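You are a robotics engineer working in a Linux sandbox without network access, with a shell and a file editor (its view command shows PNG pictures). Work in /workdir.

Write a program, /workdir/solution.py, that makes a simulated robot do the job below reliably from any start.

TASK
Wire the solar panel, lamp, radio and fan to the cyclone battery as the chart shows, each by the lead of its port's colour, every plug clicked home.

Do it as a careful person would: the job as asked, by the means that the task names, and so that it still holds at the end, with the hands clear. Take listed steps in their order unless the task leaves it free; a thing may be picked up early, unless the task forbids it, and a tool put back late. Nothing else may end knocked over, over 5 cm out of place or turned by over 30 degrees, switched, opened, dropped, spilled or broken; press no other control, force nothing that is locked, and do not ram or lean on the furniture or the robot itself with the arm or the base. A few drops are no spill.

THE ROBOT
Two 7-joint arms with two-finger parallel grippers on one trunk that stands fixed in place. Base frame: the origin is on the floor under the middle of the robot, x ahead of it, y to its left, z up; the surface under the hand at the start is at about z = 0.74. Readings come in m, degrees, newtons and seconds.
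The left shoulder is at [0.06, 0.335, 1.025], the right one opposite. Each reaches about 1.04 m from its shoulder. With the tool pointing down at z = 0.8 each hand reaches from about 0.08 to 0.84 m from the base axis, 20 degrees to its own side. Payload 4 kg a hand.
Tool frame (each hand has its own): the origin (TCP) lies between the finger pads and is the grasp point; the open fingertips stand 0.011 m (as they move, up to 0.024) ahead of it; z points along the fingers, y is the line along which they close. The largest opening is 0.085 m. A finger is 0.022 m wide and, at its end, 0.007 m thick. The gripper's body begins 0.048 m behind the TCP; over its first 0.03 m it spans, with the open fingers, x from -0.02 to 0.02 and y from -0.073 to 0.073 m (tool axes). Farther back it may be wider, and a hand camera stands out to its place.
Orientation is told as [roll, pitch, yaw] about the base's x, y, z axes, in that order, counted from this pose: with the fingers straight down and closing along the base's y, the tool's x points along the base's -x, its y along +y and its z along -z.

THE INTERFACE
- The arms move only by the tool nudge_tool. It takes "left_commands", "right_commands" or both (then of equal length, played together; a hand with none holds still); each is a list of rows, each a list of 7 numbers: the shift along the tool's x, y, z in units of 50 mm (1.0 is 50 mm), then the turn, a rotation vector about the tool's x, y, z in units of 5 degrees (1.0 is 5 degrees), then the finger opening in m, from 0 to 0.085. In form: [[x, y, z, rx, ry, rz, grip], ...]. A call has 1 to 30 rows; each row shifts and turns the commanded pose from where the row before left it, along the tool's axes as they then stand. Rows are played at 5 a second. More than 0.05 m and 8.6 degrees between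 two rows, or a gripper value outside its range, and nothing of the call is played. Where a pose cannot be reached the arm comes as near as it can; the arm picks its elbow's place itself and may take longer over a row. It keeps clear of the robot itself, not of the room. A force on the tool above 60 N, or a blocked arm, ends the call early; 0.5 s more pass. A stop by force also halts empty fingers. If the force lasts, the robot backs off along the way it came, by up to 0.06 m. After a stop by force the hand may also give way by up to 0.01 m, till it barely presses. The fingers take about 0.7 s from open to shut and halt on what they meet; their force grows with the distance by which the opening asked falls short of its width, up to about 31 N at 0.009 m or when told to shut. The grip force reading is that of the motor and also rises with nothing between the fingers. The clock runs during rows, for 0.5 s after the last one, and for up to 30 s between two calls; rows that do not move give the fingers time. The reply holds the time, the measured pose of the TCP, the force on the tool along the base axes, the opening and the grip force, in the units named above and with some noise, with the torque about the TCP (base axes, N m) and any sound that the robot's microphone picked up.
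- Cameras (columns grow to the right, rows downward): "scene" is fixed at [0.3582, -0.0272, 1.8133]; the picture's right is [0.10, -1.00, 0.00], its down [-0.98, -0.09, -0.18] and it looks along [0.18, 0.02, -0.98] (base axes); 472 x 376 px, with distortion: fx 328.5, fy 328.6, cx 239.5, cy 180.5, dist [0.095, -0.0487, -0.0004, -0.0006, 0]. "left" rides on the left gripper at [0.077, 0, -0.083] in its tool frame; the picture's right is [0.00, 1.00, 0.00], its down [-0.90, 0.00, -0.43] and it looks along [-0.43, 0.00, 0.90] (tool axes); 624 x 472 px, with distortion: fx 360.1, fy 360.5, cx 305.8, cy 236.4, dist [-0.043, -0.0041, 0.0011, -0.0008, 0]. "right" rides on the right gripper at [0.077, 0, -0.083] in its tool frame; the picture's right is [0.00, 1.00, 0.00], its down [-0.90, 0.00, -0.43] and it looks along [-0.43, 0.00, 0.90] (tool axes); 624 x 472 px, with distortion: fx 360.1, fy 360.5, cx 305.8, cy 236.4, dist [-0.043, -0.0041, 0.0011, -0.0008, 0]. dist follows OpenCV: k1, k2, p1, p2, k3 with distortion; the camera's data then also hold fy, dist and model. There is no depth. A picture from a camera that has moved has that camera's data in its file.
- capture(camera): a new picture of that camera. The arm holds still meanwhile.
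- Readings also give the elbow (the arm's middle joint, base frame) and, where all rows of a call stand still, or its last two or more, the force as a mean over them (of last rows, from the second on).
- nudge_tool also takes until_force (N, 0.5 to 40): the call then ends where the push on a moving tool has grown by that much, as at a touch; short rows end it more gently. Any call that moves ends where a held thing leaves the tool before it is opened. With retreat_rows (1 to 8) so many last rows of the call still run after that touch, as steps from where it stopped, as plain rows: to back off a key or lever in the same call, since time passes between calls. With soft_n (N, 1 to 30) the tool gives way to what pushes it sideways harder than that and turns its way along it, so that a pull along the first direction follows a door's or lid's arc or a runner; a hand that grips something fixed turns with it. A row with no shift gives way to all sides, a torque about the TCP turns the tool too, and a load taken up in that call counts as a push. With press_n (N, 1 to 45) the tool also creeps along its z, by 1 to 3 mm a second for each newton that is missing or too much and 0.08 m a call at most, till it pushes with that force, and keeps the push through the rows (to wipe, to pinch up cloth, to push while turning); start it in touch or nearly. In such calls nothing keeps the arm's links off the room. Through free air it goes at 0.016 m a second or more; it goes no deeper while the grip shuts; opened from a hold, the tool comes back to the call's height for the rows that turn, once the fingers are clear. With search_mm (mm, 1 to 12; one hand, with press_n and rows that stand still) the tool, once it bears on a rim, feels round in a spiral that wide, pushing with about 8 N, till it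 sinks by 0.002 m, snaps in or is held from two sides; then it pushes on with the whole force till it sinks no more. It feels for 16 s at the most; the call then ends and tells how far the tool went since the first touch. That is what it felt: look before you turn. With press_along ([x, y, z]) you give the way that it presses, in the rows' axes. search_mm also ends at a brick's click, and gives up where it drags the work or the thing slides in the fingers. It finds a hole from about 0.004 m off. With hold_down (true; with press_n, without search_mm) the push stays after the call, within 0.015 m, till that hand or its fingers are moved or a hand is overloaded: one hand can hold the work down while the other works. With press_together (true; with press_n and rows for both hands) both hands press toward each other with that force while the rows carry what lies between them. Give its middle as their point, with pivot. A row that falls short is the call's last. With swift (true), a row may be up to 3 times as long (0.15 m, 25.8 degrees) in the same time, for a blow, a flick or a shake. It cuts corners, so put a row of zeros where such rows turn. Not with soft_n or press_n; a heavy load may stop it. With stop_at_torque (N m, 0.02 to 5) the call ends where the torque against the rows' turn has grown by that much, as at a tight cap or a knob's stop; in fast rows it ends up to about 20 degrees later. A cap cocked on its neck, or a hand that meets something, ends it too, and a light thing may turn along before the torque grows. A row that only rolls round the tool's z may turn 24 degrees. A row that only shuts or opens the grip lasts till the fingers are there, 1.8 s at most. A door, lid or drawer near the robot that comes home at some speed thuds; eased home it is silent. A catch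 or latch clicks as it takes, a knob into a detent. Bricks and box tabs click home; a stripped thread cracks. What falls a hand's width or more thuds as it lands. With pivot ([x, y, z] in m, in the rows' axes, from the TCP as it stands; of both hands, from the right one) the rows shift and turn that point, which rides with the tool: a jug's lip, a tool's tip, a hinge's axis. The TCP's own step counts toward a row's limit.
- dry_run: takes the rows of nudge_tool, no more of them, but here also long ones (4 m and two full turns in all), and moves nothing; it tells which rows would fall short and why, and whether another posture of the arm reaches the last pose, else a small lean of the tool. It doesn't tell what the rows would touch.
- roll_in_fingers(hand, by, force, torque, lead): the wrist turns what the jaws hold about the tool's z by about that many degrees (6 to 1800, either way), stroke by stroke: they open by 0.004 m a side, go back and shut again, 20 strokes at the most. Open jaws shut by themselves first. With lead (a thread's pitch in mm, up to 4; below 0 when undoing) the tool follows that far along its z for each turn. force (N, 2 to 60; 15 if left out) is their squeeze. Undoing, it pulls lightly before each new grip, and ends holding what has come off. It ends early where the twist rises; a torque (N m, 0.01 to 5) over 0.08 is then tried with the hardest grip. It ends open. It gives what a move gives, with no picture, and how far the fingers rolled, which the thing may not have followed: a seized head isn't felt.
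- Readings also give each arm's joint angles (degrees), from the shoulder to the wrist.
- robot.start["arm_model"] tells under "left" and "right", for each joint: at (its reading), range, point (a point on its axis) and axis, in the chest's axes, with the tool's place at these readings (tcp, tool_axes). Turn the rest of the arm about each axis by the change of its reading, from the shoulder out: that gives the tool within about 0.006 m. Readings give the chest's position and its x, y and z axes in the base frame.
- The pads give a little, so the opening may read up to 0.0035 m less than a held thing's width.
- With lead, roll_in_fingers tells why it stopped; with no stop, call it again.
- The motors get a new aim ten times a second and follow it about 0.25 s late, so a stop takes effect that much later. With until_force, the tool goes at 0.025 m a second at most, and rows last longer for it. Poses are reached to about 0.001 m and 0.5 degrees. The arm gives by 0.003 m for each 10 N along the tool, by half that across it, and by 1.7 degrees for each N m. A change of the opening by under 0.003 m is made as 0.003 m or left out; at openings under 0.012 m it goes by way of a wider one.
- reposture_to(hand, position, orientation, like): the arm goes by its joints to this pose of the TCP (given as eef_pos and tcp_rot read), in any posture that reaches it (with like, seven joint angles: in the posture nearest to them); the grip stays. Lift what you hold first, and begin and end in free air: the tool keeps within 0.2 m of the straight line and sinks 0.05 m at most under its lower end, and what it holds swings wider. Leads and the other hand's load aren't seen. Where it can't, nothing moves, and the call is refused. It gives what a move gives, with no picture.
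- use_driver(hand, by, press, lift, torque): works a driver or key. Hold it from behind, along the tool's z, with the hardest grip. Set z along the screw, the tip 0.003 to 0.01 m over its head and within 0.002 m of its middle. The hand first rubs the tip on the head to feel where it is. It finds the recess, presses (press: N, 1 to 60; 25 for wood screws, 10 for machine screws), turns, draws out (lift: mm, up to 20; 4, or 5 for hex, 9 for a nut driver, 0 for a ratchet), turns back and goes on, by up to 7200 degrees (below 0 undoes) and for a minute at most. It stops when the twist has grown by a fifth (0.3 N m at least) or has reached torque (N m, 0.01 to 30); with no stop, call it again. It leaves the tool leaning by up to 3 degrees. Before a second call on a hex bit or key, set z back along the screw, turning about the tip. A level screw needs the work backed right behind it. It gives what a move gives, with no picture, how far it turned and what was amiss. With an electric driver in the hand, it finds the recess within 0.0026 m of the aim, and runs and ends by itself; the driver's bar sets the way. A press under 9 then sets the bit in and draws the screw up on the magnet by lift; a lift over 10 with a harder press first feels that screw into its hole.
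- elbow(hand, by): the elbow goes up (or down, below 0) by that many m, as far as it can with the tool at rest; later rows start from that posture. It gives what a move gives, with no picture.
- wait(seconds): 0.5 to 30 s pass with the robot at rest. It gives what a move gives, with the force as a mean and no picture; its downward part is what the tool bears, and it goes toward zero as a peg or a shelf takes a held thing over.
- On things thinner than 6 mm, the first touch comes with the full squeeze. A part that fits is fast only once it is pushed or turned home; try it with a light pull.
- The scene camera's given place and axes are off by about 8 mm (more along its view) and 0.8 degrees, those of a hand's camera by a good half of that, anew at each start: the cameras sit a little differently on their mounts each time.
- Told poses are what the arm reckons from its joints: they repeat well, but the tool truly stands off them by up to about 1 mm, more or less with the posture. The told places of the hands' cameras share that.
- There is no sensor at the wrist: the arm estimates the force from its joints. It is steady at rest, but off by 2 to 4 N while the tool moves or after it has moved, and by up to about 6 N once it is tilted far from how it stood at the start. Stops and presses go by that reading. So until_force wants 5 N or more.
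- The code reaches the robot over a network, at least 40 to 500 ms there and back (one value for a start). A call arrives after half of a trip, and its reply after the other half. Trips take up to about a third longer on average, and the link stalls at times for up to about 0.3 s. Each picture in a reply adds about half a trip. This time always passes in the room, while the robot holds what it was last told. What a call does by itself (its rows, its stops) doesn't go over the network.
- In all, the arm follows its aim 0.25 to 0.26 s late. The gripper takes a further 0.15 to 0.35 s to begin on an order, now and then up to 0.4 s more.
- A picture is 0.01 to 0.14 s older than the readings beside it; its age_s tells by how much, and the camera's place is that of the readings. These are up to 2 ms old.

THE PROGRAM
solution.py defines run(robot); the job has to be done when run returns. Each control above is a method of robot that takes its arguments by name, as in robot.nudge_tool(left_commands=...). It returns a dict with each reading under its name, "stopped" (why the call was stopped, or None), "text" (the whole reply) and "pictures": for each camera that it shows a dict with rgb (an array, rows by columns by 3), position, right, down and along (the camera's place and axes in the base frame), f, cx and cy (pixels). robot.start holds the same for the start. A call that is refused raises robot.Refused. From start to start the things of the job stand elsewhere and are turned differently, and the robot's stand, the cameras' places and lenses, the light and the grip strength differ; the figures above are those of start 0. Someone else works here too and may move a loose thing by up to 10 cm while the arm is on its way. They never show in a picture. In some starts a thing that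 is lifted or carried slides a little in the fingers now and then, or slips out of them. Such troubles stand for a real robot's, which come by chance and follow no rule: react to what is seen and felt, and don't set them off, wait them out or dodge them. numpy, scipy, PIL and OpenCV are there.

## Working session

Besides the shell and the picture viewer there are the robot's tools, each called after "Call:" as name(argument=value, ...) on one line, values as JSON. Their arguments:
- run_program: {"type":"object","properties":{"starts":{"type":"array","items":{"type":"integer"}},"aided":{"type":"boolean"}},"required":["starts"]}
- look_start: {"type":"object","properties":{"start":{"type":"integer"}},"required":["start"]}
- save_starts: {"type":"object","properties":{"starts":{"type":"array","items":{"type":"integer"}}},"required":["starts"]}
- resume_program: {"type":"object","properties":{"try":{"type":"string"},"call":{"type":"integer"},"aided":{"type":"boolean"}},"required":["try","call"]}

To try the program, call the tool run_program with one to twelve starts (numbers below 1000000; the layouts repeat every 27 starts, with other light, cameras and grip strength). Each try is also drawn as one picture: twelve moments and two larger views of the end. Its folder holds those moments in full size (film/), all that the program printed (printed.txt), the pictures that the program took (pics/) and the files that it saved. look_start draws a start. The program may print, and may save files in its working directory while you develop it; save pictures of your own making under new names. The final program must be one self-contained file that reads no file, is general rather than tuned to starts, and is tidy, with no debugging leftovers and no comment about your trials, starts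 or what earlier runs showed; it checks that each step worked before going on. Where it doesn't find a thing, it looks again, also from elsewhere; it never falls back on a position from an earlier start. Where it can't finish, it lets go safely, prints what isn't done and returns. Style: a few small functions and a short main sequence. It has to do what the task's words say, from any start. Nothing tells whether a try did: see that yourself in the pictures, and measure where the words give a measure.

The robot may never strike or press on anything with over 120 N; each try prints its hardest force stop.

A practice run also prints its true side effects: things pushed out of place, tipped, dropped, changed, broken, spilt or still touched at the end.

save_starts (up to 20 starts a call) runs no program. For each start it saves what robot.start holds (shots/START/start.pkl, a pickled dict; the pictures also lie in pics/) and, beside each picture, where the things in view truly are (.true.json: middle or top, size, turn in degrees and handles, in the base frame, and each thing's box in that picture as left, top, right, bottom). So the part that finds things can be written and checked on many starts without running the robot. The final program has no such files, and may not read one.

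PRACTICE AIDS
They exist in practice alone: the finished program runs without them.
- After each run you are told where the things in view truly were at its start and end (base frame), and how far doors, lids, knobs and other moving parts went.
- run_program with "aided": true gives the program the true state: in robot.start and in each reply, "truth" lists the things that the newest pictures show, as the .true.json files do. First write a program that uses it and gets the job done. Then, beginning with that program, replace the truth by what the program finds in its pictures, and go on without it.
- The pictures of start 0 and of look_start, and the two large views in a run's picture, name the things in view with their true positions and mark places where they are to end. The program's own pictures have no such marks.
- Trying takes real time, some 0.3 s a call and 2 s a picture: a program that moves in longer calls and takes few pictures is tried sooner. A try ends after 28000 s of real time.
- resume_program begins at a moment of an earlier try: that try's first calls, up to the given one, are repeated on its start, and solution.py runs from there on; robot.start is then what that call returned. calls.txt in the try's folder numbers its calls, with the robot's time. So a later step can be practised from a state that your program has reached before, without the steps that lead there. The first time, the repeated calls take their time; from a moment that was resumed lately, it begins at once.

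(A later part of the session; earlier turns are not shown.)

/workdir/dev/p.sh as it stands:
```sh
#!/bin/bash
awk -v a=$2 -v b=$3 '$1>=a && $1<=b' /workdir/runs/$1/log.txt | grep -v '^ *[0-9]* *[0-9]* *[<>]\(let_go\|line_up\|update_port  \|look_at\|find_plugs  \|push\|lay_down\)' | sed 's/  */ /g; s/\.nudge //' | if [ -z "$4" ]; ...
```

Call:
run_program(starts=[25,18], aided=true)

```text
start 25: the program ran to its end; ended at 626 s after 434 calls; force stops 0; side effects: none; picture: runs/018_start25/film.png
truly, at the start (base frame, m): red lead middle [0.293, 0.21, 0.743]; red plug middle [0.423, 0.069, 0.746], turned -85.0 degrees; red plug middle [0.383, 0.378, 0.746], turned -85.0 degrees; yellow lead middle [0.326, 0.148, 0.743]; yellow plug middle [0.418, 0.13, 0.746], turned -67.0 degrees; yellow plug middle [0.365, 0.227, 0.746], turned -67.0 degrees; blue lead middle [0.337, -0.038, 0.745]; blue plug middle [0.441, -0.044, 0.746], turned -126.0 degrees; blue plug middle [0.347, -0.121, 0.747], turned -120.0 degrees; green lead middle [0.328, -0.13, 0.743]; green plug middle [0.415, 0.049, 0.746], turned -82.0 degrees; green plug middle [0.453, -0.288, 0.746], turned -85.0 degrees; storm radio middle [0.53, -0.148, 0.808], turned -96.0 degrees; storm lamp middle [0.549, 0.235, 0.827], turned -91.0 degrees; battery fan middle [0.551, -0.306, 0.838], turned -93.0 degrees; cyclone battery middle [0.555, 0.05, 0.835], turned -90.0 degrees
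truly, at the end (base frame, m): red lead middle [0.381, 0.228, 0.755]; red plug middle [0.49, 0.074, 0.781], turned -91.0 degrees; red plug middle [0.49, 0.389, 0.781], turned -90.0 degrees; yellow lead middle [0.418, 0.178, 0.776]; yellow plug middle [0.49, 0.121, 0.782], turned -90.0 degrees; yellow plug middle [0.489, 0.235, 0.782], turned -91.0 degrees; blue lead middle [0.415, -0.08, 0.776]; blue plug middle [0.489, -0.02, 0.782], turned -91.0 degrees; blue plug middle [0.487, -0.147, 0.782], turned -93.0 degrees; green lead middle [0.383, -0.139, 0.755]; green plug middle [0.49, 0.027, 0.781], turned -91.0 degrees; green plug middle [0.491, -0.307, 0.782], turned -90.0 degrees; solar panel middle [0.556, 0.389, 0.862], turned -90.0 degrees; battery fan middle [0.556, -0.307, 0.838], turned -90.0 degrees; storm lamp middle [0.556, 0.235, 0.827], turned -90.0 degrees
the right hand did not get where it was sent (stopped in row 6 (right hand): the held thing left the tool; the commanded pose is now the measured one)
the green port of the battery was not found
the green port of the battery was not found
the green port of the fan was not found
the green port of the fan was not found
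the blue port of the battery was not found
the blue port of the battery was not found
the blue port of the radio was not found
the blue port of the radio was not found
the yellow port of the battery was not found
the yellow port of the battery was not found
the red port of the battery was not found
the red port of the battery was not found
All eight plugs are home.

start 18: the program ran to its end; ended at 831 s after 506 calls; force stops 0; side effects: none; picture: runs/018_start18/film.png
truly, at the start (base frame, m): red lead middle [0.213, 0.018, 0.74]; red plug middle [0.317, -0.144, 0.747], turned -92.0 degrees; red plug middle [0.33, 0.171, 0.746], turned -94.0 degrees; yellow lead middle [0.317, -0.025, 0.743]; yellow plug middle [0.395, -0.077, 0.746], turned -90.0 degrees; yellow plug middle [0.383, 0.032, 0.746], turned -90.0 degrees; blue lead middle [0.272, -0.262, 0.745]; blue plug middle [0.337, -0.192, 0.746], turned -81.0 degrees; blue plug middle [0.351, -0.305, 0.746], turned -74.0 degrees; green lead middle [0.278, -0.268, 0.743]; green plug middle [0.402, -0.116, 0.746], turned -90.0 degrees; green plug middle [0.385, -0.436, 0.746], turned -99.0 degrees; battery fan middle [0.5, -0.43, 0.838], turned -86.0 degrees; storm radio middle [0.488, -0.281, 0.808], turned -94.0 degrees; cyclone battery middle [0.505, -0.1, 0.835], turned -90.0 degrees; storm lamp middle [0.484, 0.081, 0.827], turned -97.0 degrees
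truly, at the end (base frame, m): red lead middle [0.334, 0.077, 0.754]; red plug middle [0.438, -0.076, 0.781], turned -89.0 degrees; red plug middle [0.441, 0.234, 0.782], turned -90.0 degrees; yellow lead middle [0.368, 0.023, 0.777]; yellow plug middle [0.44, -0.03, 0.782], turned -89.0 degrees; yellow plug middle [0.44, 0.076, 0.782], turned -90.0 degrees; blue lead middle [0.366, -0.225, 0.769]; blue plug middle [0.44, -0.17, 0.782], turned -91.0 degrees; blue plug middle [0.44, -0.281, 0.781], turned -89.0 degrees; green lead middle [0.345, -0.27, 0.762]; green plug middle [0.44, -0.123, 0.781], turned -92.0 degrees; green plug middle [0.44, -0.429, 0.782], turned -88.0 degrees; battery fan middle [0.506, -0.428, 0.838], turned -90.0 degrees; storm radio middle [0.506, -0.281, 0.808], turned -90.0 degrees; solar panel middle [0.506, 0.234, 0.862], turned -90.0 degrees
the plug did not click into the yellow port of the lamp
the right hand did not get where it was sent (out of reach)
the green port of the fan was not found
the green port of the fan was not found
the blue port of the radio was not found
the blue port of the radio was not found
the yellow port of the lamp was not found
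the yellow port of the lamp was not found
the red port of the solar panel was not found
All eight plugs are home.
```

```bash
cd /workdir; python dev/summ.py -a 018 | cut -c1-190
```

```text
== 018_start18 snaps p22 p14 p14 p14 p12 p14 p29 p12 | gaps 1.5/.58 0.7/.64 0.8/.68 2.3/.74 0.8/.66
     ! 63 push stopped in row 5 (right hand): the arm was blocked (hand on something outside); the commanded pose is now the
   44 redD b8:28 cr0.0 R20 held[ 0.2 -0.2 0.1]0.0 s0.39 err[-0.4 0.1 0.6] y0 t90 i5:11 p6:22* 
   97 redB cr0.0 R20 held[ 0.4 -0.3 -0.5]-3.6 s0.40 err[ 0.2 0.1 -0.8] y0 t89 i4:11 p4:14* 
     ! 170 push stopped in row 4 (right hand): the arm was blocked; the commanded pose is now the measured one
   124 yellowD b7:29 cr0.0 R20 held[-0.3 -0.7 -1.1]-1.2 s0.55 err[-0.3 -0. -1.1] y-1 t90 i4:9 p10:37 @176 the plug did not click into the yellow port of the lamp
   176 yellowD b5:34 cr0.0 R20 held[-0. -0.9 -0.6]-0.9 s0.46 err[ 0.4 -0.6 -0.8] y-2 t89 i4:10 p4:14* 
   216 yellowB cr0.0 R20 held[-0.1 -0.6 -0.5]-1.3 s0.46 err[-0.9 -0. -0.2] y-1 t90 i4:11 p4:14* 
   243 blueD b8:29 cr0.0 ROOM@272 L20 held[-0.2 0.9 0.5]0.6 s0.61 err[-0.3 0.9 0.8] y0 t90 i5:11 p4:12* 
   311 blueB cr0.0 L20 held[0.1 1.1 0.6]1.1 s0.61 err[0.4 1.1 0.3] y-0 t90 i5:11 p4:14* 
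   339 greenD b4:28 cr0.0 R10 held[-0.3 0. -1.3]-2.9 s0.60 err[-1. 0.4 -1.4] y1 t90 i3:10 p6:29* 
   381 greenB cr0.0 ROOM@384 @389 the right hand did not get where it was sent (out of reach)
   389 greenB cr0.06 ROOM@391 L20 held[0.4 1. 0.1]-0.9 s0.47 err[0.3 1. 0. ] y0 t90 i5:13 p4:12* 
   443 <inspect TROUBLE the green port of the fan was not found
   449 <inspect TROUBLE the green port of the fan was not found
   463 <inspect TROUBLE the blue port of the radio was not found
   469 <inspect TROUBLE the blue port of the radio was not found
   480 <inspect TROUBLE the yellow port of the lamp was not found
   486 <inspect TROUBLE the yellow port of the lamp was not found
   500 <inspect TROUBLE the red port of the solar panel was not found
== 018_start25 snaps p8 p23 p14 p17 p9 p7 p12 p20 | gaps 1.9/.78 1.5/.70
   44 redD b7:38 cr0.0 L5 held[-0.2 -0.7 -0.3]-1.1 s0.69 err[ 0.4 -1.1 -0.2] y0 t90 i4:8 p3:8* 
   85 redB cr0.123 ROOM@88 L20 held[ 0. -0.6 -0.6]-3.3 s0.55 err[ 0.6 -1.4 -0.3] y0 t90 i4:9 p5:23* 
   125 yellowD b5:31 cr0.0 R20 held[ 0.4 -0.3 -0. ]-0.9 s0.68 err[-1.2 -0.7 -0.1] y0 t90 i5:11 p4:14* 
   170 yellowB cr0.0 R20 held[ 0.1 -0.2 -0.2]0.3 s0.59 err[-1.1 0.1 0. ] y-0 t90 i4:9 p5:17* 
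   198 blueD b7:31 cr0.0 R20 held[ 0.2 -0.7 -0.1]-0.7 s0.59 err[-0.6 -0. -0.4] y-0 t89 i4:11 p3:9* 
   240 blueB cr0.0 R20 held[-0.1 -0.3 -0.5]-1.0 s0.56 err[-1.5 -0. -0.1] y0 t90 i4:10 p3:7* 
     ! 290 line_up stopped in row 6 (right hand): the held thing left the tool; the commanded pose is now the measured one
   267 greenD b5:30 cr0.0 R20 @290 the right hand did not get where it was sent (stopped in row 6 (right 
   290 greenD cr0.0 R20 held[-0.1 -0. -0.6]-0.7 s0.59 err[-1.2 0.1 -0.4] y0 t90 i4:11 p4:12* 
   316 greenB cr0.0 R20 held[ 0.5 -0.1 0.2]-1.1 s0.37 err[-1.5 -0.4 -0.1] y-1 t90 i4:11 p5:20* 
   350 <inspect TROUBLE the green port of the battery was not found
   356 <inspect TROUBLE the green port of the battery was not found
   363 <inspect TROUBLE the green port of the fan was not found
   369 <inspect TROUBLE the green port of the fan was not found
   376 <inspect TROUBLE the blue port of the battery was not found
   382 <inspect TROUBLE the blue port of the battery was not found
   389 <inspect TROUBLE the blue port of the radio was not found
   395 <inspect TROUBLE the blue port of the radio was not found
   402 <inspect TROUBLE the yellow port of the battery was not found
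   408 <inspect TROUBLE the yellow port of the battery was not found
   419 <inspect TROUBLE the red port of the battery was not found
   425 <inspect TROUBLE the red port of the battery was not found
```

```bash
cd /workdir; dev/p.sh 018_start18 54 65 q; echo; dev/p.sh 018_start18 154 172 q | grep -v "^[0-9]* [0-9]* [<>]"; echo;  dev/p.sh 018_start18 384 389 q
```

```text
 54 114 r [391.9 226. 848.4] [-0.2, -20.2, -0.1] F [0.0, 1.2, -0.2] w 0.0 q [44, 64, -59, 67, 73, 79, 77] 
 55 115 r [408.5 226.2 800.9] [-0.1, -20.2, 0.5] F [-0.6, 1.0, -1.2] w 0.0 q [43, 68, -58, 67, 76, 76, 76] 
 56 118 r [420. 226.4 800.8] [-0.2, -19.9, 0.7] F [-6.8, -1.1, 1.8] w 0.0 q [42, 69, -58, 66, 76, 75, 78] 
 57 119 r [422.6 227.1 801.4] [0.1, -19.8, 0.7] F [-11.7, -0.7, 2.9] w 0.0 q [42, 69, -58, 66, 76, 75, 79] 
 58 121 r [429. 226.9 802.5] [0.0, -20.0, 0.5] F [-11.2, 0.4, 1.9] w 0.0 q [42, 69, -57, 65, 76, 75, 80] 
 59 122 r [432.4 228.5 802.1] [0.3, -19.8, 0.7] F [-14.0, 3.8, 2.3] w 0.0 q [42, 69, -57, 64, 76, 75, 80] 
 60 124 r [436.1 228.8 801. ] [0.0, -20.1, 0.5] F [-17.9, 5.4, 1.1] w 0.0 q [42, 69, -57, 63, 76, 75, 81] 
 61 126 r [437.7 229.7 801.2] [0.1, -19.7, 0.9] F [-22.8, 8.1, -0.6] w 0.0 q [42, 69, -57, 63, 75, 75, 82] 
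 62 128 r [437.8 229.8 801.3] [0.0, -19.5, 0.7] F [-28.1, 9.4, 0.7] w 0.0 q [42, 69, -57, 62, 75, 75, 82] 
 63 130 r [438.3 229.5 802.1] [0.2, -19.0, 0.4] F [-1.3, 0.2, 0.1] w 0.0 q [42, 69, -57, 62, 74, 75, 82] STOP !! stopped in row 5 (right hand): the arm was blocked (hand 
 64 131 r [408.5 229.9 820.9] [0.1, -19.3, 0.5] F [-0.4, -0.8, 0.1] w 0.0 q [44, 66, -57, 65, 73, 76, 79] 
 65 133 r [412.7 225.4 891.9] [-0.2, -14.7, 0.1] F [-0.5, 1.1, -0.9] w 0.0 q [42, 63, -61, 58, 67, 84, 88] 

154 268 r [421.7 85.9 804. ] [0.0, -20.8, -3.7] F [-4.0, -0.4, 0.2] w 0.0128 q [44, 46, -25, 96, 56, 46, 74] 
155 270 r [422.5 85.7 803.9] [0.0, -20.6, -3.7] F [-7.1, -1.2, 1.0] w 0.0128 q [43, 46, -25, 95, 55, 46, 75] 
156 271 r [423.6 85.7 803.4] [0.2, -21.0, -4.1] F [-9.4, -1.2, 0.2] w 0.0128 q [44, 46, -25, 96, 56, 46, 74] 
157 272 r [423.6 85.7 803.4] [0.2, -21.0, -4.2] F [-0.4, 0.2, -1.1] w 0.0128 q [44, 46, -25, 96, 56, 46, 74] 
158 274 r [423.6 85.7 803.4] [0.2, -21.0, -4.2] F [0.0, 0.2, -1.2] w 0.0204 q [44, 46, -25, 96, 56, 46, 74] 
159 276 r [397.2 87.6 795.6] [-0.2, -20.1, -4.6] F [-1.1, 1.5, -0.2] w 0.0204 q [46, 46, -25, 97, 55, 46, 71] 
160 278 r [397.3 87.4 795.6] [-0.2, -20.1, -4.6] F [-0.9, 1.3, -0.1] w 0.0071 q [46, 46, -25, 97, 55, 46, 71] 
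161 280 r [397.4 88.3 795. ] [-0.3, -19.8, -4.5] F [-7.4, 0.7, 0.1] w 0.0071 q [46, 47, -25, 97, 55, 46, 71] 
162 281 r [398. 87.8 794.8] [-0.2, -19.4, -4.1] F [-12.7, 1.3, 0.3] w 0.0071 q [45, 47, -25, 97, 55, 46, 72] 
163 283 r [401.5 86. 794.4] [-0.3, -20.3, -4.7] F [-14.1, -0.6, -1.2] w 0.0071 q [46, 47, -24, 97, 56, 46, 71] 
164 284 r [402.6 85.1 794.5] [-0.6, -19.5, -4.3] F [-19.8, -3.5, -0.7] w 0.0071 q [45, 47, -25, 96, 55, 46, 73] 
165 286 r [403.2 84.9 794.3] [-0.2, -19.7, -4.6] F [-25.6, -5.0, -2.1] w 0.0071 q [45, 47, -25, 97, 55, 46, 72] 
166 287 r [404.1 85.4 794.4] [-0.1, -19.7, -4.3] F [-30.9, -5.2, -1.7] w 0.0071 q [45, 47, -25, 97, 55, 45, 72] 
167 288 r [406.6 85.1 794.3] [-0.2, -19.8, -4.6] F [-34.6, -3.6, -3.8] w 0.008 q [45, 47, -25, 96, 55, 46, 72] 
168 290 r [406.9 85.2 794.3] [-0.2, -19.5, -5.4] F [-35.9, -2.5, -1.5] w 0.008 q [45, 47, -25, 96, 54, 46, 72] 
169 292 r [407.2 84.9 794.4] [0.0, -19.1, -5.4] F [-36.8, -1.1, -1.9] w 0.008 q [44, 47, -25, 96, 54, 45, 73] 
170 293 r [406.9 83.4 793.9] [0.0, -19.4, -5.2] F [-3.5, -2.7, 1.6] w 0.008 q [44, 47, -25, 96, 55, 45, 72] STOP !! stopped in row 4 (right hand): the arm was blocked; th
171 296 r [365.9 84.5 793.4] [0.1, -19.4, -5.2] F [1.1, 1.0, -0.3] w 0.0077 q [48, 45, -25, 101, 55, 45, 66] 
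172 297 r [364.3 84.1 850.4] [0.1, -19.5, -5.2] F [-0.2, 1.4, 0.3] w 0.0077 q [46, 40, -29, 98, 50, 51, 73] 

384 647 .pic 384_right
384 647 ~fit <[ 440.7 -107. 746.5] -21.7> pitch 0.0 score 0.99 moved [-1.4 1.7 -0. ] | err [ 0.9 -0.4 -0.5] yaw -1 tilt 90
384 647 <find_plugs (<[ 440.7 -107. 746.5] -21.7>) <greenB [ 455.5 -122.7 782. ] 0.3>
384 647 <find_plug (<[ 440.7 -107. 746.5] -21.7> ) <greenB [ 455.5 -122.7 782. ] 0.3>
384 647 ~crowd 0.0
384 647 >make_room <[ 440.7 -107. 746.5] -21.7> <greenB [ 455.5 -122.7 782. ] 0.3> 0
385 649 r [384.6 -90.8 849.6] [0.0, -7.9, -21.9] F [0.2, 0.9, 0.1] w 0.0852 q [-2, 48, -70, 114, 62, 63, 60] 
386 651 r [399.4 -90.9 815.6] [0.0, -8.0, -21.4] F [0.3, 1.5, -0.5] w 0.0201 q [0, 52, -65, 114, 67, 60, 59] 
386 651 >take right <[405.9 -93.2 765.8] -21.7> (0.0010 0.0160)
387 652 r [403.3 -87.1 796. ] [1.3, -8.5, -21.8] F [-2.9, 4.3, 21.6] w 0.0219 q [1, 54, -63, 115, 71, 58, 56] 
388 654 r [406.4 -81.8 791.8] [1.1, -8.4, -21.1] F [2.4, 18.4, 27.6] w 0.0257 q [2, 55, -63, 114, 72, 58, 56] 
389 656 r [ 400.3 -107.4 770.2] [-2.3, -7.1, -22.5] F [0.2, 1.1, -0.5] w 0.0204 q [1, 56, -61, 114, 71, 59, 56] 
389 656 <take TROUBLE the right hand did not get where it was sent (out of reach)
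389 656 <make_room TROUBLE the right hand did not get where it was sent (out of reach)
389 656 <plug_in TROUBLE the right hand did not get where it was sent (out of reach)
389 656 >plug_in <greenB [ 455.5 -122.7 782. ] 0.3> 1
389 656 >find_plug <greenB [ 455.5 -122.7 782. ] 0.3>
```

```bash
cd /workdir; cat solution.py; wc -l dev/main.py; sed -n 1,360p dev/main.py
```

```text
import sys; sys.path.insert(0,'/workdir/dev')
from wrap import run
718 dev/main.py
"""Wires the solar panel, lamp, radio and fan to the battery, each by the lead of its port's colour.

Ports and plugs are found with the hand cameras. Each plug is taken off the table, started in its port
and pushed home from behind its shoulder; its click and a last look tell that it is there.
Lengths are in m, angles in degrees, forces in N.
"""
import cv2
import numpy as np
from scipy.ndimage import map_coordinates
from scipy.optimize import least_squares
from scipy.spatial.transform import Rotation

# The job. A plug's frame lies at the front of its body, x along its pin; at home it is the port's frame.
CHART = {"red": "solar panel", "yellow": "lamp", "blue": "radio", "green": "fan"}
HUES = {"red": (-1, 13), "yellow": (53, 14), "blue": (222, 13), "green": (136, 25)}  # middle, half width
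TABLE, PORT_Z, PLUG_Z = 0.74, 0.782, 0.7465
RING = (0.0069, 0.01365)  # inner and outer radius of a port's coloured ring
BODY = (0.0, 0.0065, -0.0271, 0.0065)  # x and radius at each end of a plug's parts
BOOT = (-0.0271, 0.00475, -0.040, 0.00285)
CORD = (-0.040, 0.003, -0.050, 0.003)

# The robot.
UP, FINGERS_DOWN = np.array([0.0, 0.0, 1.0]), np.diag([-1.0, 1.0, -1.0])
HEEL, TOE = np.array([0.011, 0, 0.024]), np.array([-0.011, 0, 0.024])  # rear and front corner of the fingertips
CAMERA, CAMERA_TILT = np.array([0.077, 0, -0.083]), 25.5
SHOULDER, WRIST, SPAN = np.array([0.06, 0.335, 1.025]), 0.31, (0.255, 0.70)
ELBOW_OUT = [-10, 45, -60, 90, 45, 80, 100]
OPEN, AJAR, SHUT = 0.085, 0.02, 0.0
HIGH, LOW, HOVER = 1.07, 0.85, 0.05  # tool heights over the devices and over the leads; lift over a grasp

# Where the cameras look from.
SURVEY = [(0.35, 0.2, 15), (0.35, -0.2, 15), (0.38, -0.36, 12), (0.38, 0.36, 12), (0.45, 0.1, 20), (0.45, -0.1, 20)]
CALIBRATION = [(0, 15, 0, 0.28), (40, 20, 0, 0.24), (-30, 15, 0, 0.24), (0, 33, 0, 0.23), (0, 20, 24, 0.24),
               (0, 12, -20, 0.24), (0, 22, 0, 0.19)]  # yaw, tilt, roll, distance
SEARCH = [(0.10, 0.02, 0), (0.14, 0.12, 15), (0.14, -0.08, -15), (0.22, 0.05, 0)]  # before, beside the port; yaw

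# How far a fit may stray from its guess in x, y, z, yaw and pitch.
LYING, HELD = (0.01, 0.01, 0.0005, 10, 1), (0.002, 0.002, 0.0015, 1, 4)
SEATED, UPRIGHT = (0.005, 0.0005, 0.0003, 3, 3), (0.01, 0.01, 0.0005, 10, 0.1)


class Trouble(Exception):
    """A step did not work out."""


# ---------------------------------------------------------------- poses

def turned(yaw=0.0, pitch=0.0, roll=0.0):
    return Rotation.from_euler("ZYX", [yaw, -pitch, roll], degrees=True).as_matrix()


class Pose:
    def __init__(self, at, axes):
        self.at, self.axes = np.array(at, float), axes

    @property
    def yaw(self):
        return np.degrees(np.arctan2(-self.axes[0, 1], self.axes[1, 1]))

    def point(self, local):
        return self.at + np.asarray(local) @ self.axes.T

    def carry(self, local):
        return Pose(self.point(local.at), self.axes @ local.axes)

    def local(self, pose):
        return Pose((pose.at - self.at) @ self.axes, self.axes.T @ pose.axes)

    def moved(self, x=0.0, y=0.0, z=0.0, yaw=0.0, pitch=0.0):
        return self.carry(Pose([x, y, z], turned(yaw, pitch)))

    def shifted(self, by):
        return Pose(self.at + by, self.axes)

    def distance(self, other):
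        return np.linalg.norm(self.at - other.at)


class Port(Pose):
    def __init__(self, ring, colour):
        super().__init__(ring.at, ring.axes)
        self.colour, self.twin = colour, None
        self.on_battery = self.firm = self.filled = False

    def __str__(self):
        return f"{self.colour} port of the {'battery' if self.on_battery else CHART[self.colour]}"

    @property
    def toward(self):
        """The side on which the other port of its colour lies."""
        return np.sign(self.twin.at[1] - self.at[1])


def aim(yaw, tilt, roll=0.0):
    """Tool axes with the fingers down, their tips leaning forward by tilt."""
    return turned(yaw, tilt, roll) @ FINGERS_DOWN


def fingers_at(thing, tilt, corner, back, height):
    """The tool pose astride a thing, with a corner of the fingertips that far behind its front, at that height."""
    axes = aim(thing.yaw, tilt)
    return Pose([*thing.point([-back, 0, 0])[:2], height] - axes @ corner, axes)


def viewpoint(target, axes, distance, off=1.0):
    """The tool pose whose camera sees target from that distance, off degrees from its axis away from the fingers."""
    angle = np.radians(off - CAMERA_TILT)
    return Pose(target - axes @ (CAMERA + distance * np.array([np.sin(angle), 0, np.cos(angle)])), axes)


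# ---------------------------------------------------------------- seeing

class View:
    """A hand camera's picture. mount is the camera's true shift and turn against its told place."""

    def __init__(self, picture, mount):
        self.picture = picture
        self.lens = np.array([[picture["f"], 0, picture["cx"]], [0, picture["fy"], picture["cy"]], [0, 0, 1.0]])
        self.dist = np.array(picture["dist"], float)
        self.remount(mount)
        rgb = cv2.GaussianBlur(picture["rgb"].astype(np.float32), (0, 0), 0.6)
        table = np.median(rgb[: len(rgb) // 2].reshape(-1, 3), axis=0) + 1
        hsv = cv2.cvtColor(rgb / np.sqrt(table * table.mean()), cv2.COLOR_RGB2HSV)
        self.tints = {colour: tint(hsv, *HUES[colour]) for colour in HUES}

    def remount(self, mount):
        axes = np.array([self.picture[k] for k in ("right", "down", "along")], float)
        self.at = self.picture["position"] + mount[:3] @ axes
        self.axes = Rotation.from_rotvec(mount[3:]).as_matrix() @ axes

    def project(self, points):
        q = (np.asarray(points) - self.at) @ self.axes.T
        x, y = (q[..., i] / np.maximum(q[..., 2], 1e-3) for i in (0, 1))
        k1, k2, p1, p2, k3 = self.dist
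        r = np.minimum(x * x + y * y, 2.0)
        gain = 1 + r * (k1 + r * (k2 + r * k3))
        flat = np.stack([x * gain + 2 * p1 * x * y + p2 * (r + 2 * x * x),
                         y * gain + 2 * p2 * x * y + p1 * (r + 2 * y * y)], -1)
        return flat * np.diag(self.lens)[:2] + self.lens[:2, 2]

    def cast(self, pixel, height):
        x, y = cv2.undistortPoints(np.array([[pixel]], float), self.lens, self.dist)[0, 0]
        ray = np.array([x, y, 1.0]) @ self.axes
        return self.at + ray * (height - self.at[2]) / ray[2]

    def sample(self, colour, pixels):
        return map_coordinates(self.tints[colour], [pixels[..., 1], pixels[..., 0]], order=1)

    def shows(self, colour, points):
        return self.sample(colour, self.project(points))


def tint(hsv, hue, width):
    """For each pixel, from 0 to 1, how much of it has that hue, whatever its shading."""
    off = np.abs((hsv[..., 0] - hue + 180) % 360 - 180) / width
    chroma = hsv[..., 1] * hsv[..., 2] * np.clip(3 - 2 * off, 0, 1)
    vivid = cv2.dilate(hsv[..., 1] * (off < 1) * (chroma > 0.1), np.ones((5, 5)))
    return chroma / (cv2.dilate(chroma, np.ones((7, 7))) + 0.04) * np.clip((vivid - 0.28) / 0.1, 0, 1)


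def circle(x, radius, count=32):
    angle = np.linspace(0, 2 * np.pi, count, endpoint=False)
    return np.c_[np.full(count, x), radius * np.cos(angle), radius * np.sin(angle)]


def normals(sides):
    return sides[:, ::-1] * [1, -1] / np.linalg.norm(sides, axis=1, keepdims=True)


def ring_outline(view, ring):
    """Points on a ring's edges, in its frame, and the directions in the picture that lead off it."""
    points, out = [], []
    for radius, sign in zip(RING, (-1, 1)):
        points.append(circle(0, radius, 48))
        pixels = view.project(ring.point(points[-1]))
        normal = normals(np.roll(pixels, -1, 0) - np.roll(pixels, 1, 0))
        out.append(normal * sign * np.sign(normal[0] @ (pixels[0] - pixels.mean(0))))
    return np.vstack(points), np.vstack(out)


def hull(view, plug, part):
    rims = np.vstack([circle(*part[:2]), circle(*part[2:])])
    pixels = view.project(plug.point(rims)).astype(np.float32)
    order = cv2.convexHull(pixels, returnPoints=False)[:, 0]
    return rims[order], pixels[order]


def within(hulls, pixel, margin=0.0):
    return any(cv2.pointPolygonTest(pixels, tuple(map(float, pixel)), True) >= -margin for _, pixels in hulls)


def plug_outline(view, plug):
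    """Points on a plug's silhouette, in its frame, and the directions in the picture that lead off it."""
    hulls = [hull(view, plug, part) for part in (BODY, BOOT, CORD)]
    points, out = [], []
    for rims, pixels in hulls[:2]:
        sides = np.roll(pixels, -1, 0) - pixels
        ends = np.r_[0, np.cumsum(np.linalg.norm(sides, axis=1))]
        index, share = np.divmod(np.interp(np.arange(0.5, ends[-1], 1.5), ends, np.arange(len(ends))), 1)
        for i, t, normal in zip(index.astype(int), share, normals(sides[index.astype(int)])):
            if not within(hulls, pixels[i] + t * sides[i] + 1.5 * normal):
                points.append(rims[i] + t * (rims[(i + 1) % len(rims)] - rims[i]))
                out.append(normal)
    return np.array(points), np.array(out)


def edge_offsets(view, colour, pixels, out, reach):
    """How many pixels outward of each point the colour ends, and whether it ends there at all."""
    steps = np.arange(-reach - 1.5, reach + 1.6, 0.5)
    profile = view.sample(colour, pixels[:, None] + out[:, None] * steps[:, None])
    drop = profile[:, :-6] - profile[:, 6:]
    best = np.argmax(drop - 0.1 * np.abs(steps[3:-3]) / reach, axis=1)
    window = np.take_along_axis(profile, best[:, None] + np.arange(7), axis=1)
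    fall = np.maximum(-np.diff(window, axis=1), 0) + 1e-6
    return steps[best] + fall @ np.arange(0.25, 3, 0.5) / fall.sum(1), drop.max(1) > 0.4


def fit(view, colour, outline, guess, spread, reaches=(8, 5, 3, 2)):
    """Moves guess till its outline lies on the colour's edges; gives the pose and the share of outline that does."""
    x = np.zeros(5)
    for reach in reaches:
        pose = guess.moved(*x * spread)
        points, out = outline(view, pose)
        pixels = view.project(pose.point(points))
        offset, found = edge_offsets(view, colour, pixels, out, reach)
        nudged = [view.project(guess.moved(*(x + step) * spread).point(points)) for step in 0.01 * np.eye(5)]
        slope = ((nudged - pixels) * out).sum(2).T / 0.01
        step = np.zeros(5)
        for scale in reach * np.array([1, 0.5, 0.3, 0.25, 0.25]):
            weight = found * 0.3 / (1 + ((offset - slope @ step) / scale) ** 2) ** 2
            step = np.linalg.solve(slope.T @ (slope * weight[:, None]) + np.eye(5), slope.T @ (weight * offset) - x)
        x = x + step
    return guess.moved(*x * spread), np.mean(found & (np.abs(offset - slope @ step) < 1.0))


def find_rings(view, colour):
    """The empty ports of one colour in a picture."""
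    contours, tree = cv2.findContours(np.uint8(view.tints[colour] > 0.5), cv2.RETR_CCOMP, cv2.CHAIN_APPROX_NONE)
    rings = []
    for contour, links in zip(contours, tree[0] if contours else []):
        if links[3] >= 0 and len(contour) >= 10:
            guess = Pose(view.cast(contour[:, 0].mean(0), PORT_Z), turned())
            hole, band, plate = (view.shows(colour, guess.point(circle(0, r))).mean() for r in (0.004, 0.0103, 0.018))
            if band - hole - plate > 0.2:
                rings.append(fit(view, colour, ring_outline, guess, (0.03, 0.01, 0.02, 15, 0.1), (4, 3, 2, 2)))
    return [ring for ring, score in rings if score > 0.7]


def plug_pattern(yaw):
    """A plug from above, about the middle of its body and at 1 mm a pixel: positive on it, negative around it."""
    grid = np.stack(np.meshgrid(*[np.arange(-42, 43)] * 2, indexing="ij"), -1) @ turned(yaw)[:2, :2]
    along, across = grid[..., 0] - 14, np.abs(grid[..., 1])
    half = np.interp(along, [-53, -40, -27.5, -27, 0], [2, 2.5, 4.5, 6.5, 6.5], left=-9, right=-9)
    inside = across < half - 0.5
    around = (across > half + 2.5) & (across < 14) & (along > -50) & ((along < 0) | (along > 3)) & (along < 10)
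    return np.float32(inside / inside.sum() - around / around.sum())


def find_plugs(view, port):
    """The plugs of a port's colour that lie on the table in a picture."""
    xs, ys = port.at[0] + np.arange(-0.32, 0.04, 0.001), view.at[1] + np.arange(-0.3, 0.3, 0.001)
    ground = np.stack(np.meshgrid(xs, ys, [PLUG_Z], indexing="ij"), -1)[:, :, 0]
    top, yaws = np.float32(view.shows(port.colour, ground)), np.arange(-180, 180, 12)
    scores = np.array([cv2.filter2D(top, -1, plug_pattern(yaw), borderType=cv2.BORDER_CONSTANT) for yaw in yaws])
    seated = [hull(view, port.twin, part) for part in (BODY, BOOT, CORD) if port.twin.filled]
    plugs = []
    while scores.max() > 0.5:
        k, i, j = np.unravel_index(np.argmax(scores), scores.shape)
        middle = Pose(ground[i, j], turned(yaws[k]))
        along, across, _ = np.moveaxis((ground - middle.at) @ middle.axes, -1, 0)
        scores[:, (np.abs(along + 0.006) < 0.03) & (np.abs(across) < 0.009)] = 0
        plug, score = fit(view, port.colour, plug_outline, middle.moved(0.014), LYING, (4, 3, 2, 2))
        if score > 0.66 and not within(seated, view.project(middle.at), 4):
            plugs.append(plug)
    return plugs


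def follow_lead(view, colour, plug):
    """Spots along a lead, from the middle of its plug backward."""
    spots = [plug.moved(-back) for back in (0.014, 0.024, 0.034)] + [plug.moved(-0.044, 0, -0.003)]
    ahead = np.outer(np.arange(1, 8), [-0.002, 0, 0])
    while len(spots) < 14:
        bends = [spots[-1].moved(yaw=yaw) for yaw in range(-24, 25, 4)]
        seen = np.convolve([view.shows(colour, bend.point(ahead)).mean() for bend in bends], np.ones(3) / 3, "same")
        if seen.max() < 0.35:
            break
        spots.append(bends[np.argmax(seen)].moved(-0.008))
    return spots


def crowding(view, colour, spot, wide=0.019, own=0.0095):
    """The share of the fingers' room round a spot that leads take up; the spot's own counts beyond own."""
    x, y = np.meshgrid(np.linspace(-0.75, 0.75, 15) * wide, np.linspace(-1, 1, 20) * wide)
    points = spot.point(np.stack([x, y, 0 * x], -1))
    return sum(np.mean((view.shows(c, points) > 0.5) & ((c != colour) | (np.abs(y) > own))) for c in HUES)


# ---------------------------------------------------------------- moving

class Arm:
    def __init__(self, robot, side):
        self.robot, self.side, self.out = robot, side, 1 if side == "left" else -1
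        self.mount, self.grip, self.parked = np.zeros(6), OPEN, False
        self.read(robot.start)

    def read(self, reply):
        axes = Rotation.from_euler("xyz", reply[self.side + "_tcp_rot"], degrees=True).as_matrix() @ FINGERS_DOWN
        self.tool = Pose(reply[self.side + "_eef_pos"], axes)
        self.width, self.force = reply[self.side + "_width"], np.array(reply[self.side + "_wrist_force"])
        return reply

    def look(self):
        return View(self.robot.capture(camera=self.side)["pictures"][self.side], self.mount)

    def move(self, goal, step=0.045, **options):
        """Moves the commanded pose in a straight line by what the tool lacks of goal."""
        way = self.tool.local(goal)
        turn = Rotation.from_matrix(way.axes).as_rotvec(degrees=True)
        count = int(min(max(self.tool.distance(goal) / step, np.linalg.norm(turn) / 8) + 1, 28))
        shifts = [Rotation.from_rotvec(-turn * i / count, degrees=True).apply(way.at) for i in range(count)]
        rows = [np.r_[shift / count / 0.05, turn / count / 5, self.grip].tolist() for shift in shifts]
        rows += [[0] * 6 + [self.grip]] * 2
        return self.read(self.robot.nudge_tool(**{self.side + "_commands": rows}, **options))

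    def go(self, goal, step=0.045, tolerance=0.006):
        """Moves through free air and makes sure of getting there."""
        for _ in range(3):
            stopped = self.move(goal, step)["stopped"]
            if stopped or self.tool.distance(goal) < tolerance:
                break
        if stopped or self.tool.distance(goal) > 0.006:
            raise Trouble(f"the {self.side} hand did not get where it was sent ({stopped or 'out of reach'})")

    def push(self, way, steps, limit):
        """Pushes step by step up to a force, undoing the arm's sag, then eases off; tells whether a plug clicked."""
        start, aimed, bias = self.tool, self.tool, self.force
        for step in steps:
            load = self.force - bias
            give = (load - way * (load @ way)) * 0.00025
            goal = start.shifted(way * ((self.tool.at - start.at) @ way + step) + give)
            aimed = aimed.carry(self.tool.local(goal))
            reply = self.move(goal, 0.003)
            clicked = "snap" in str(reply.get("heard"))
            if reply["stopped"] or "out of reach" in reply["text"]:
                return clicked
            if clicked or (bias - self.force) @ way > limit:
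                break
        self.move(self.tool.carry(aimed.local(self.tool)), 0.005)
        return clicked

    def set_grip(self, grip):
        self.grip = grip
        self.move(self.tool)

    def let_go(self):
        self.set_grip(AJAR)
        self.move(self.tool.moved(z=-HOVER), 0.02)

    def swing(self, goal):
        """Goes by the joints to a posture with the elbow outward."""
```

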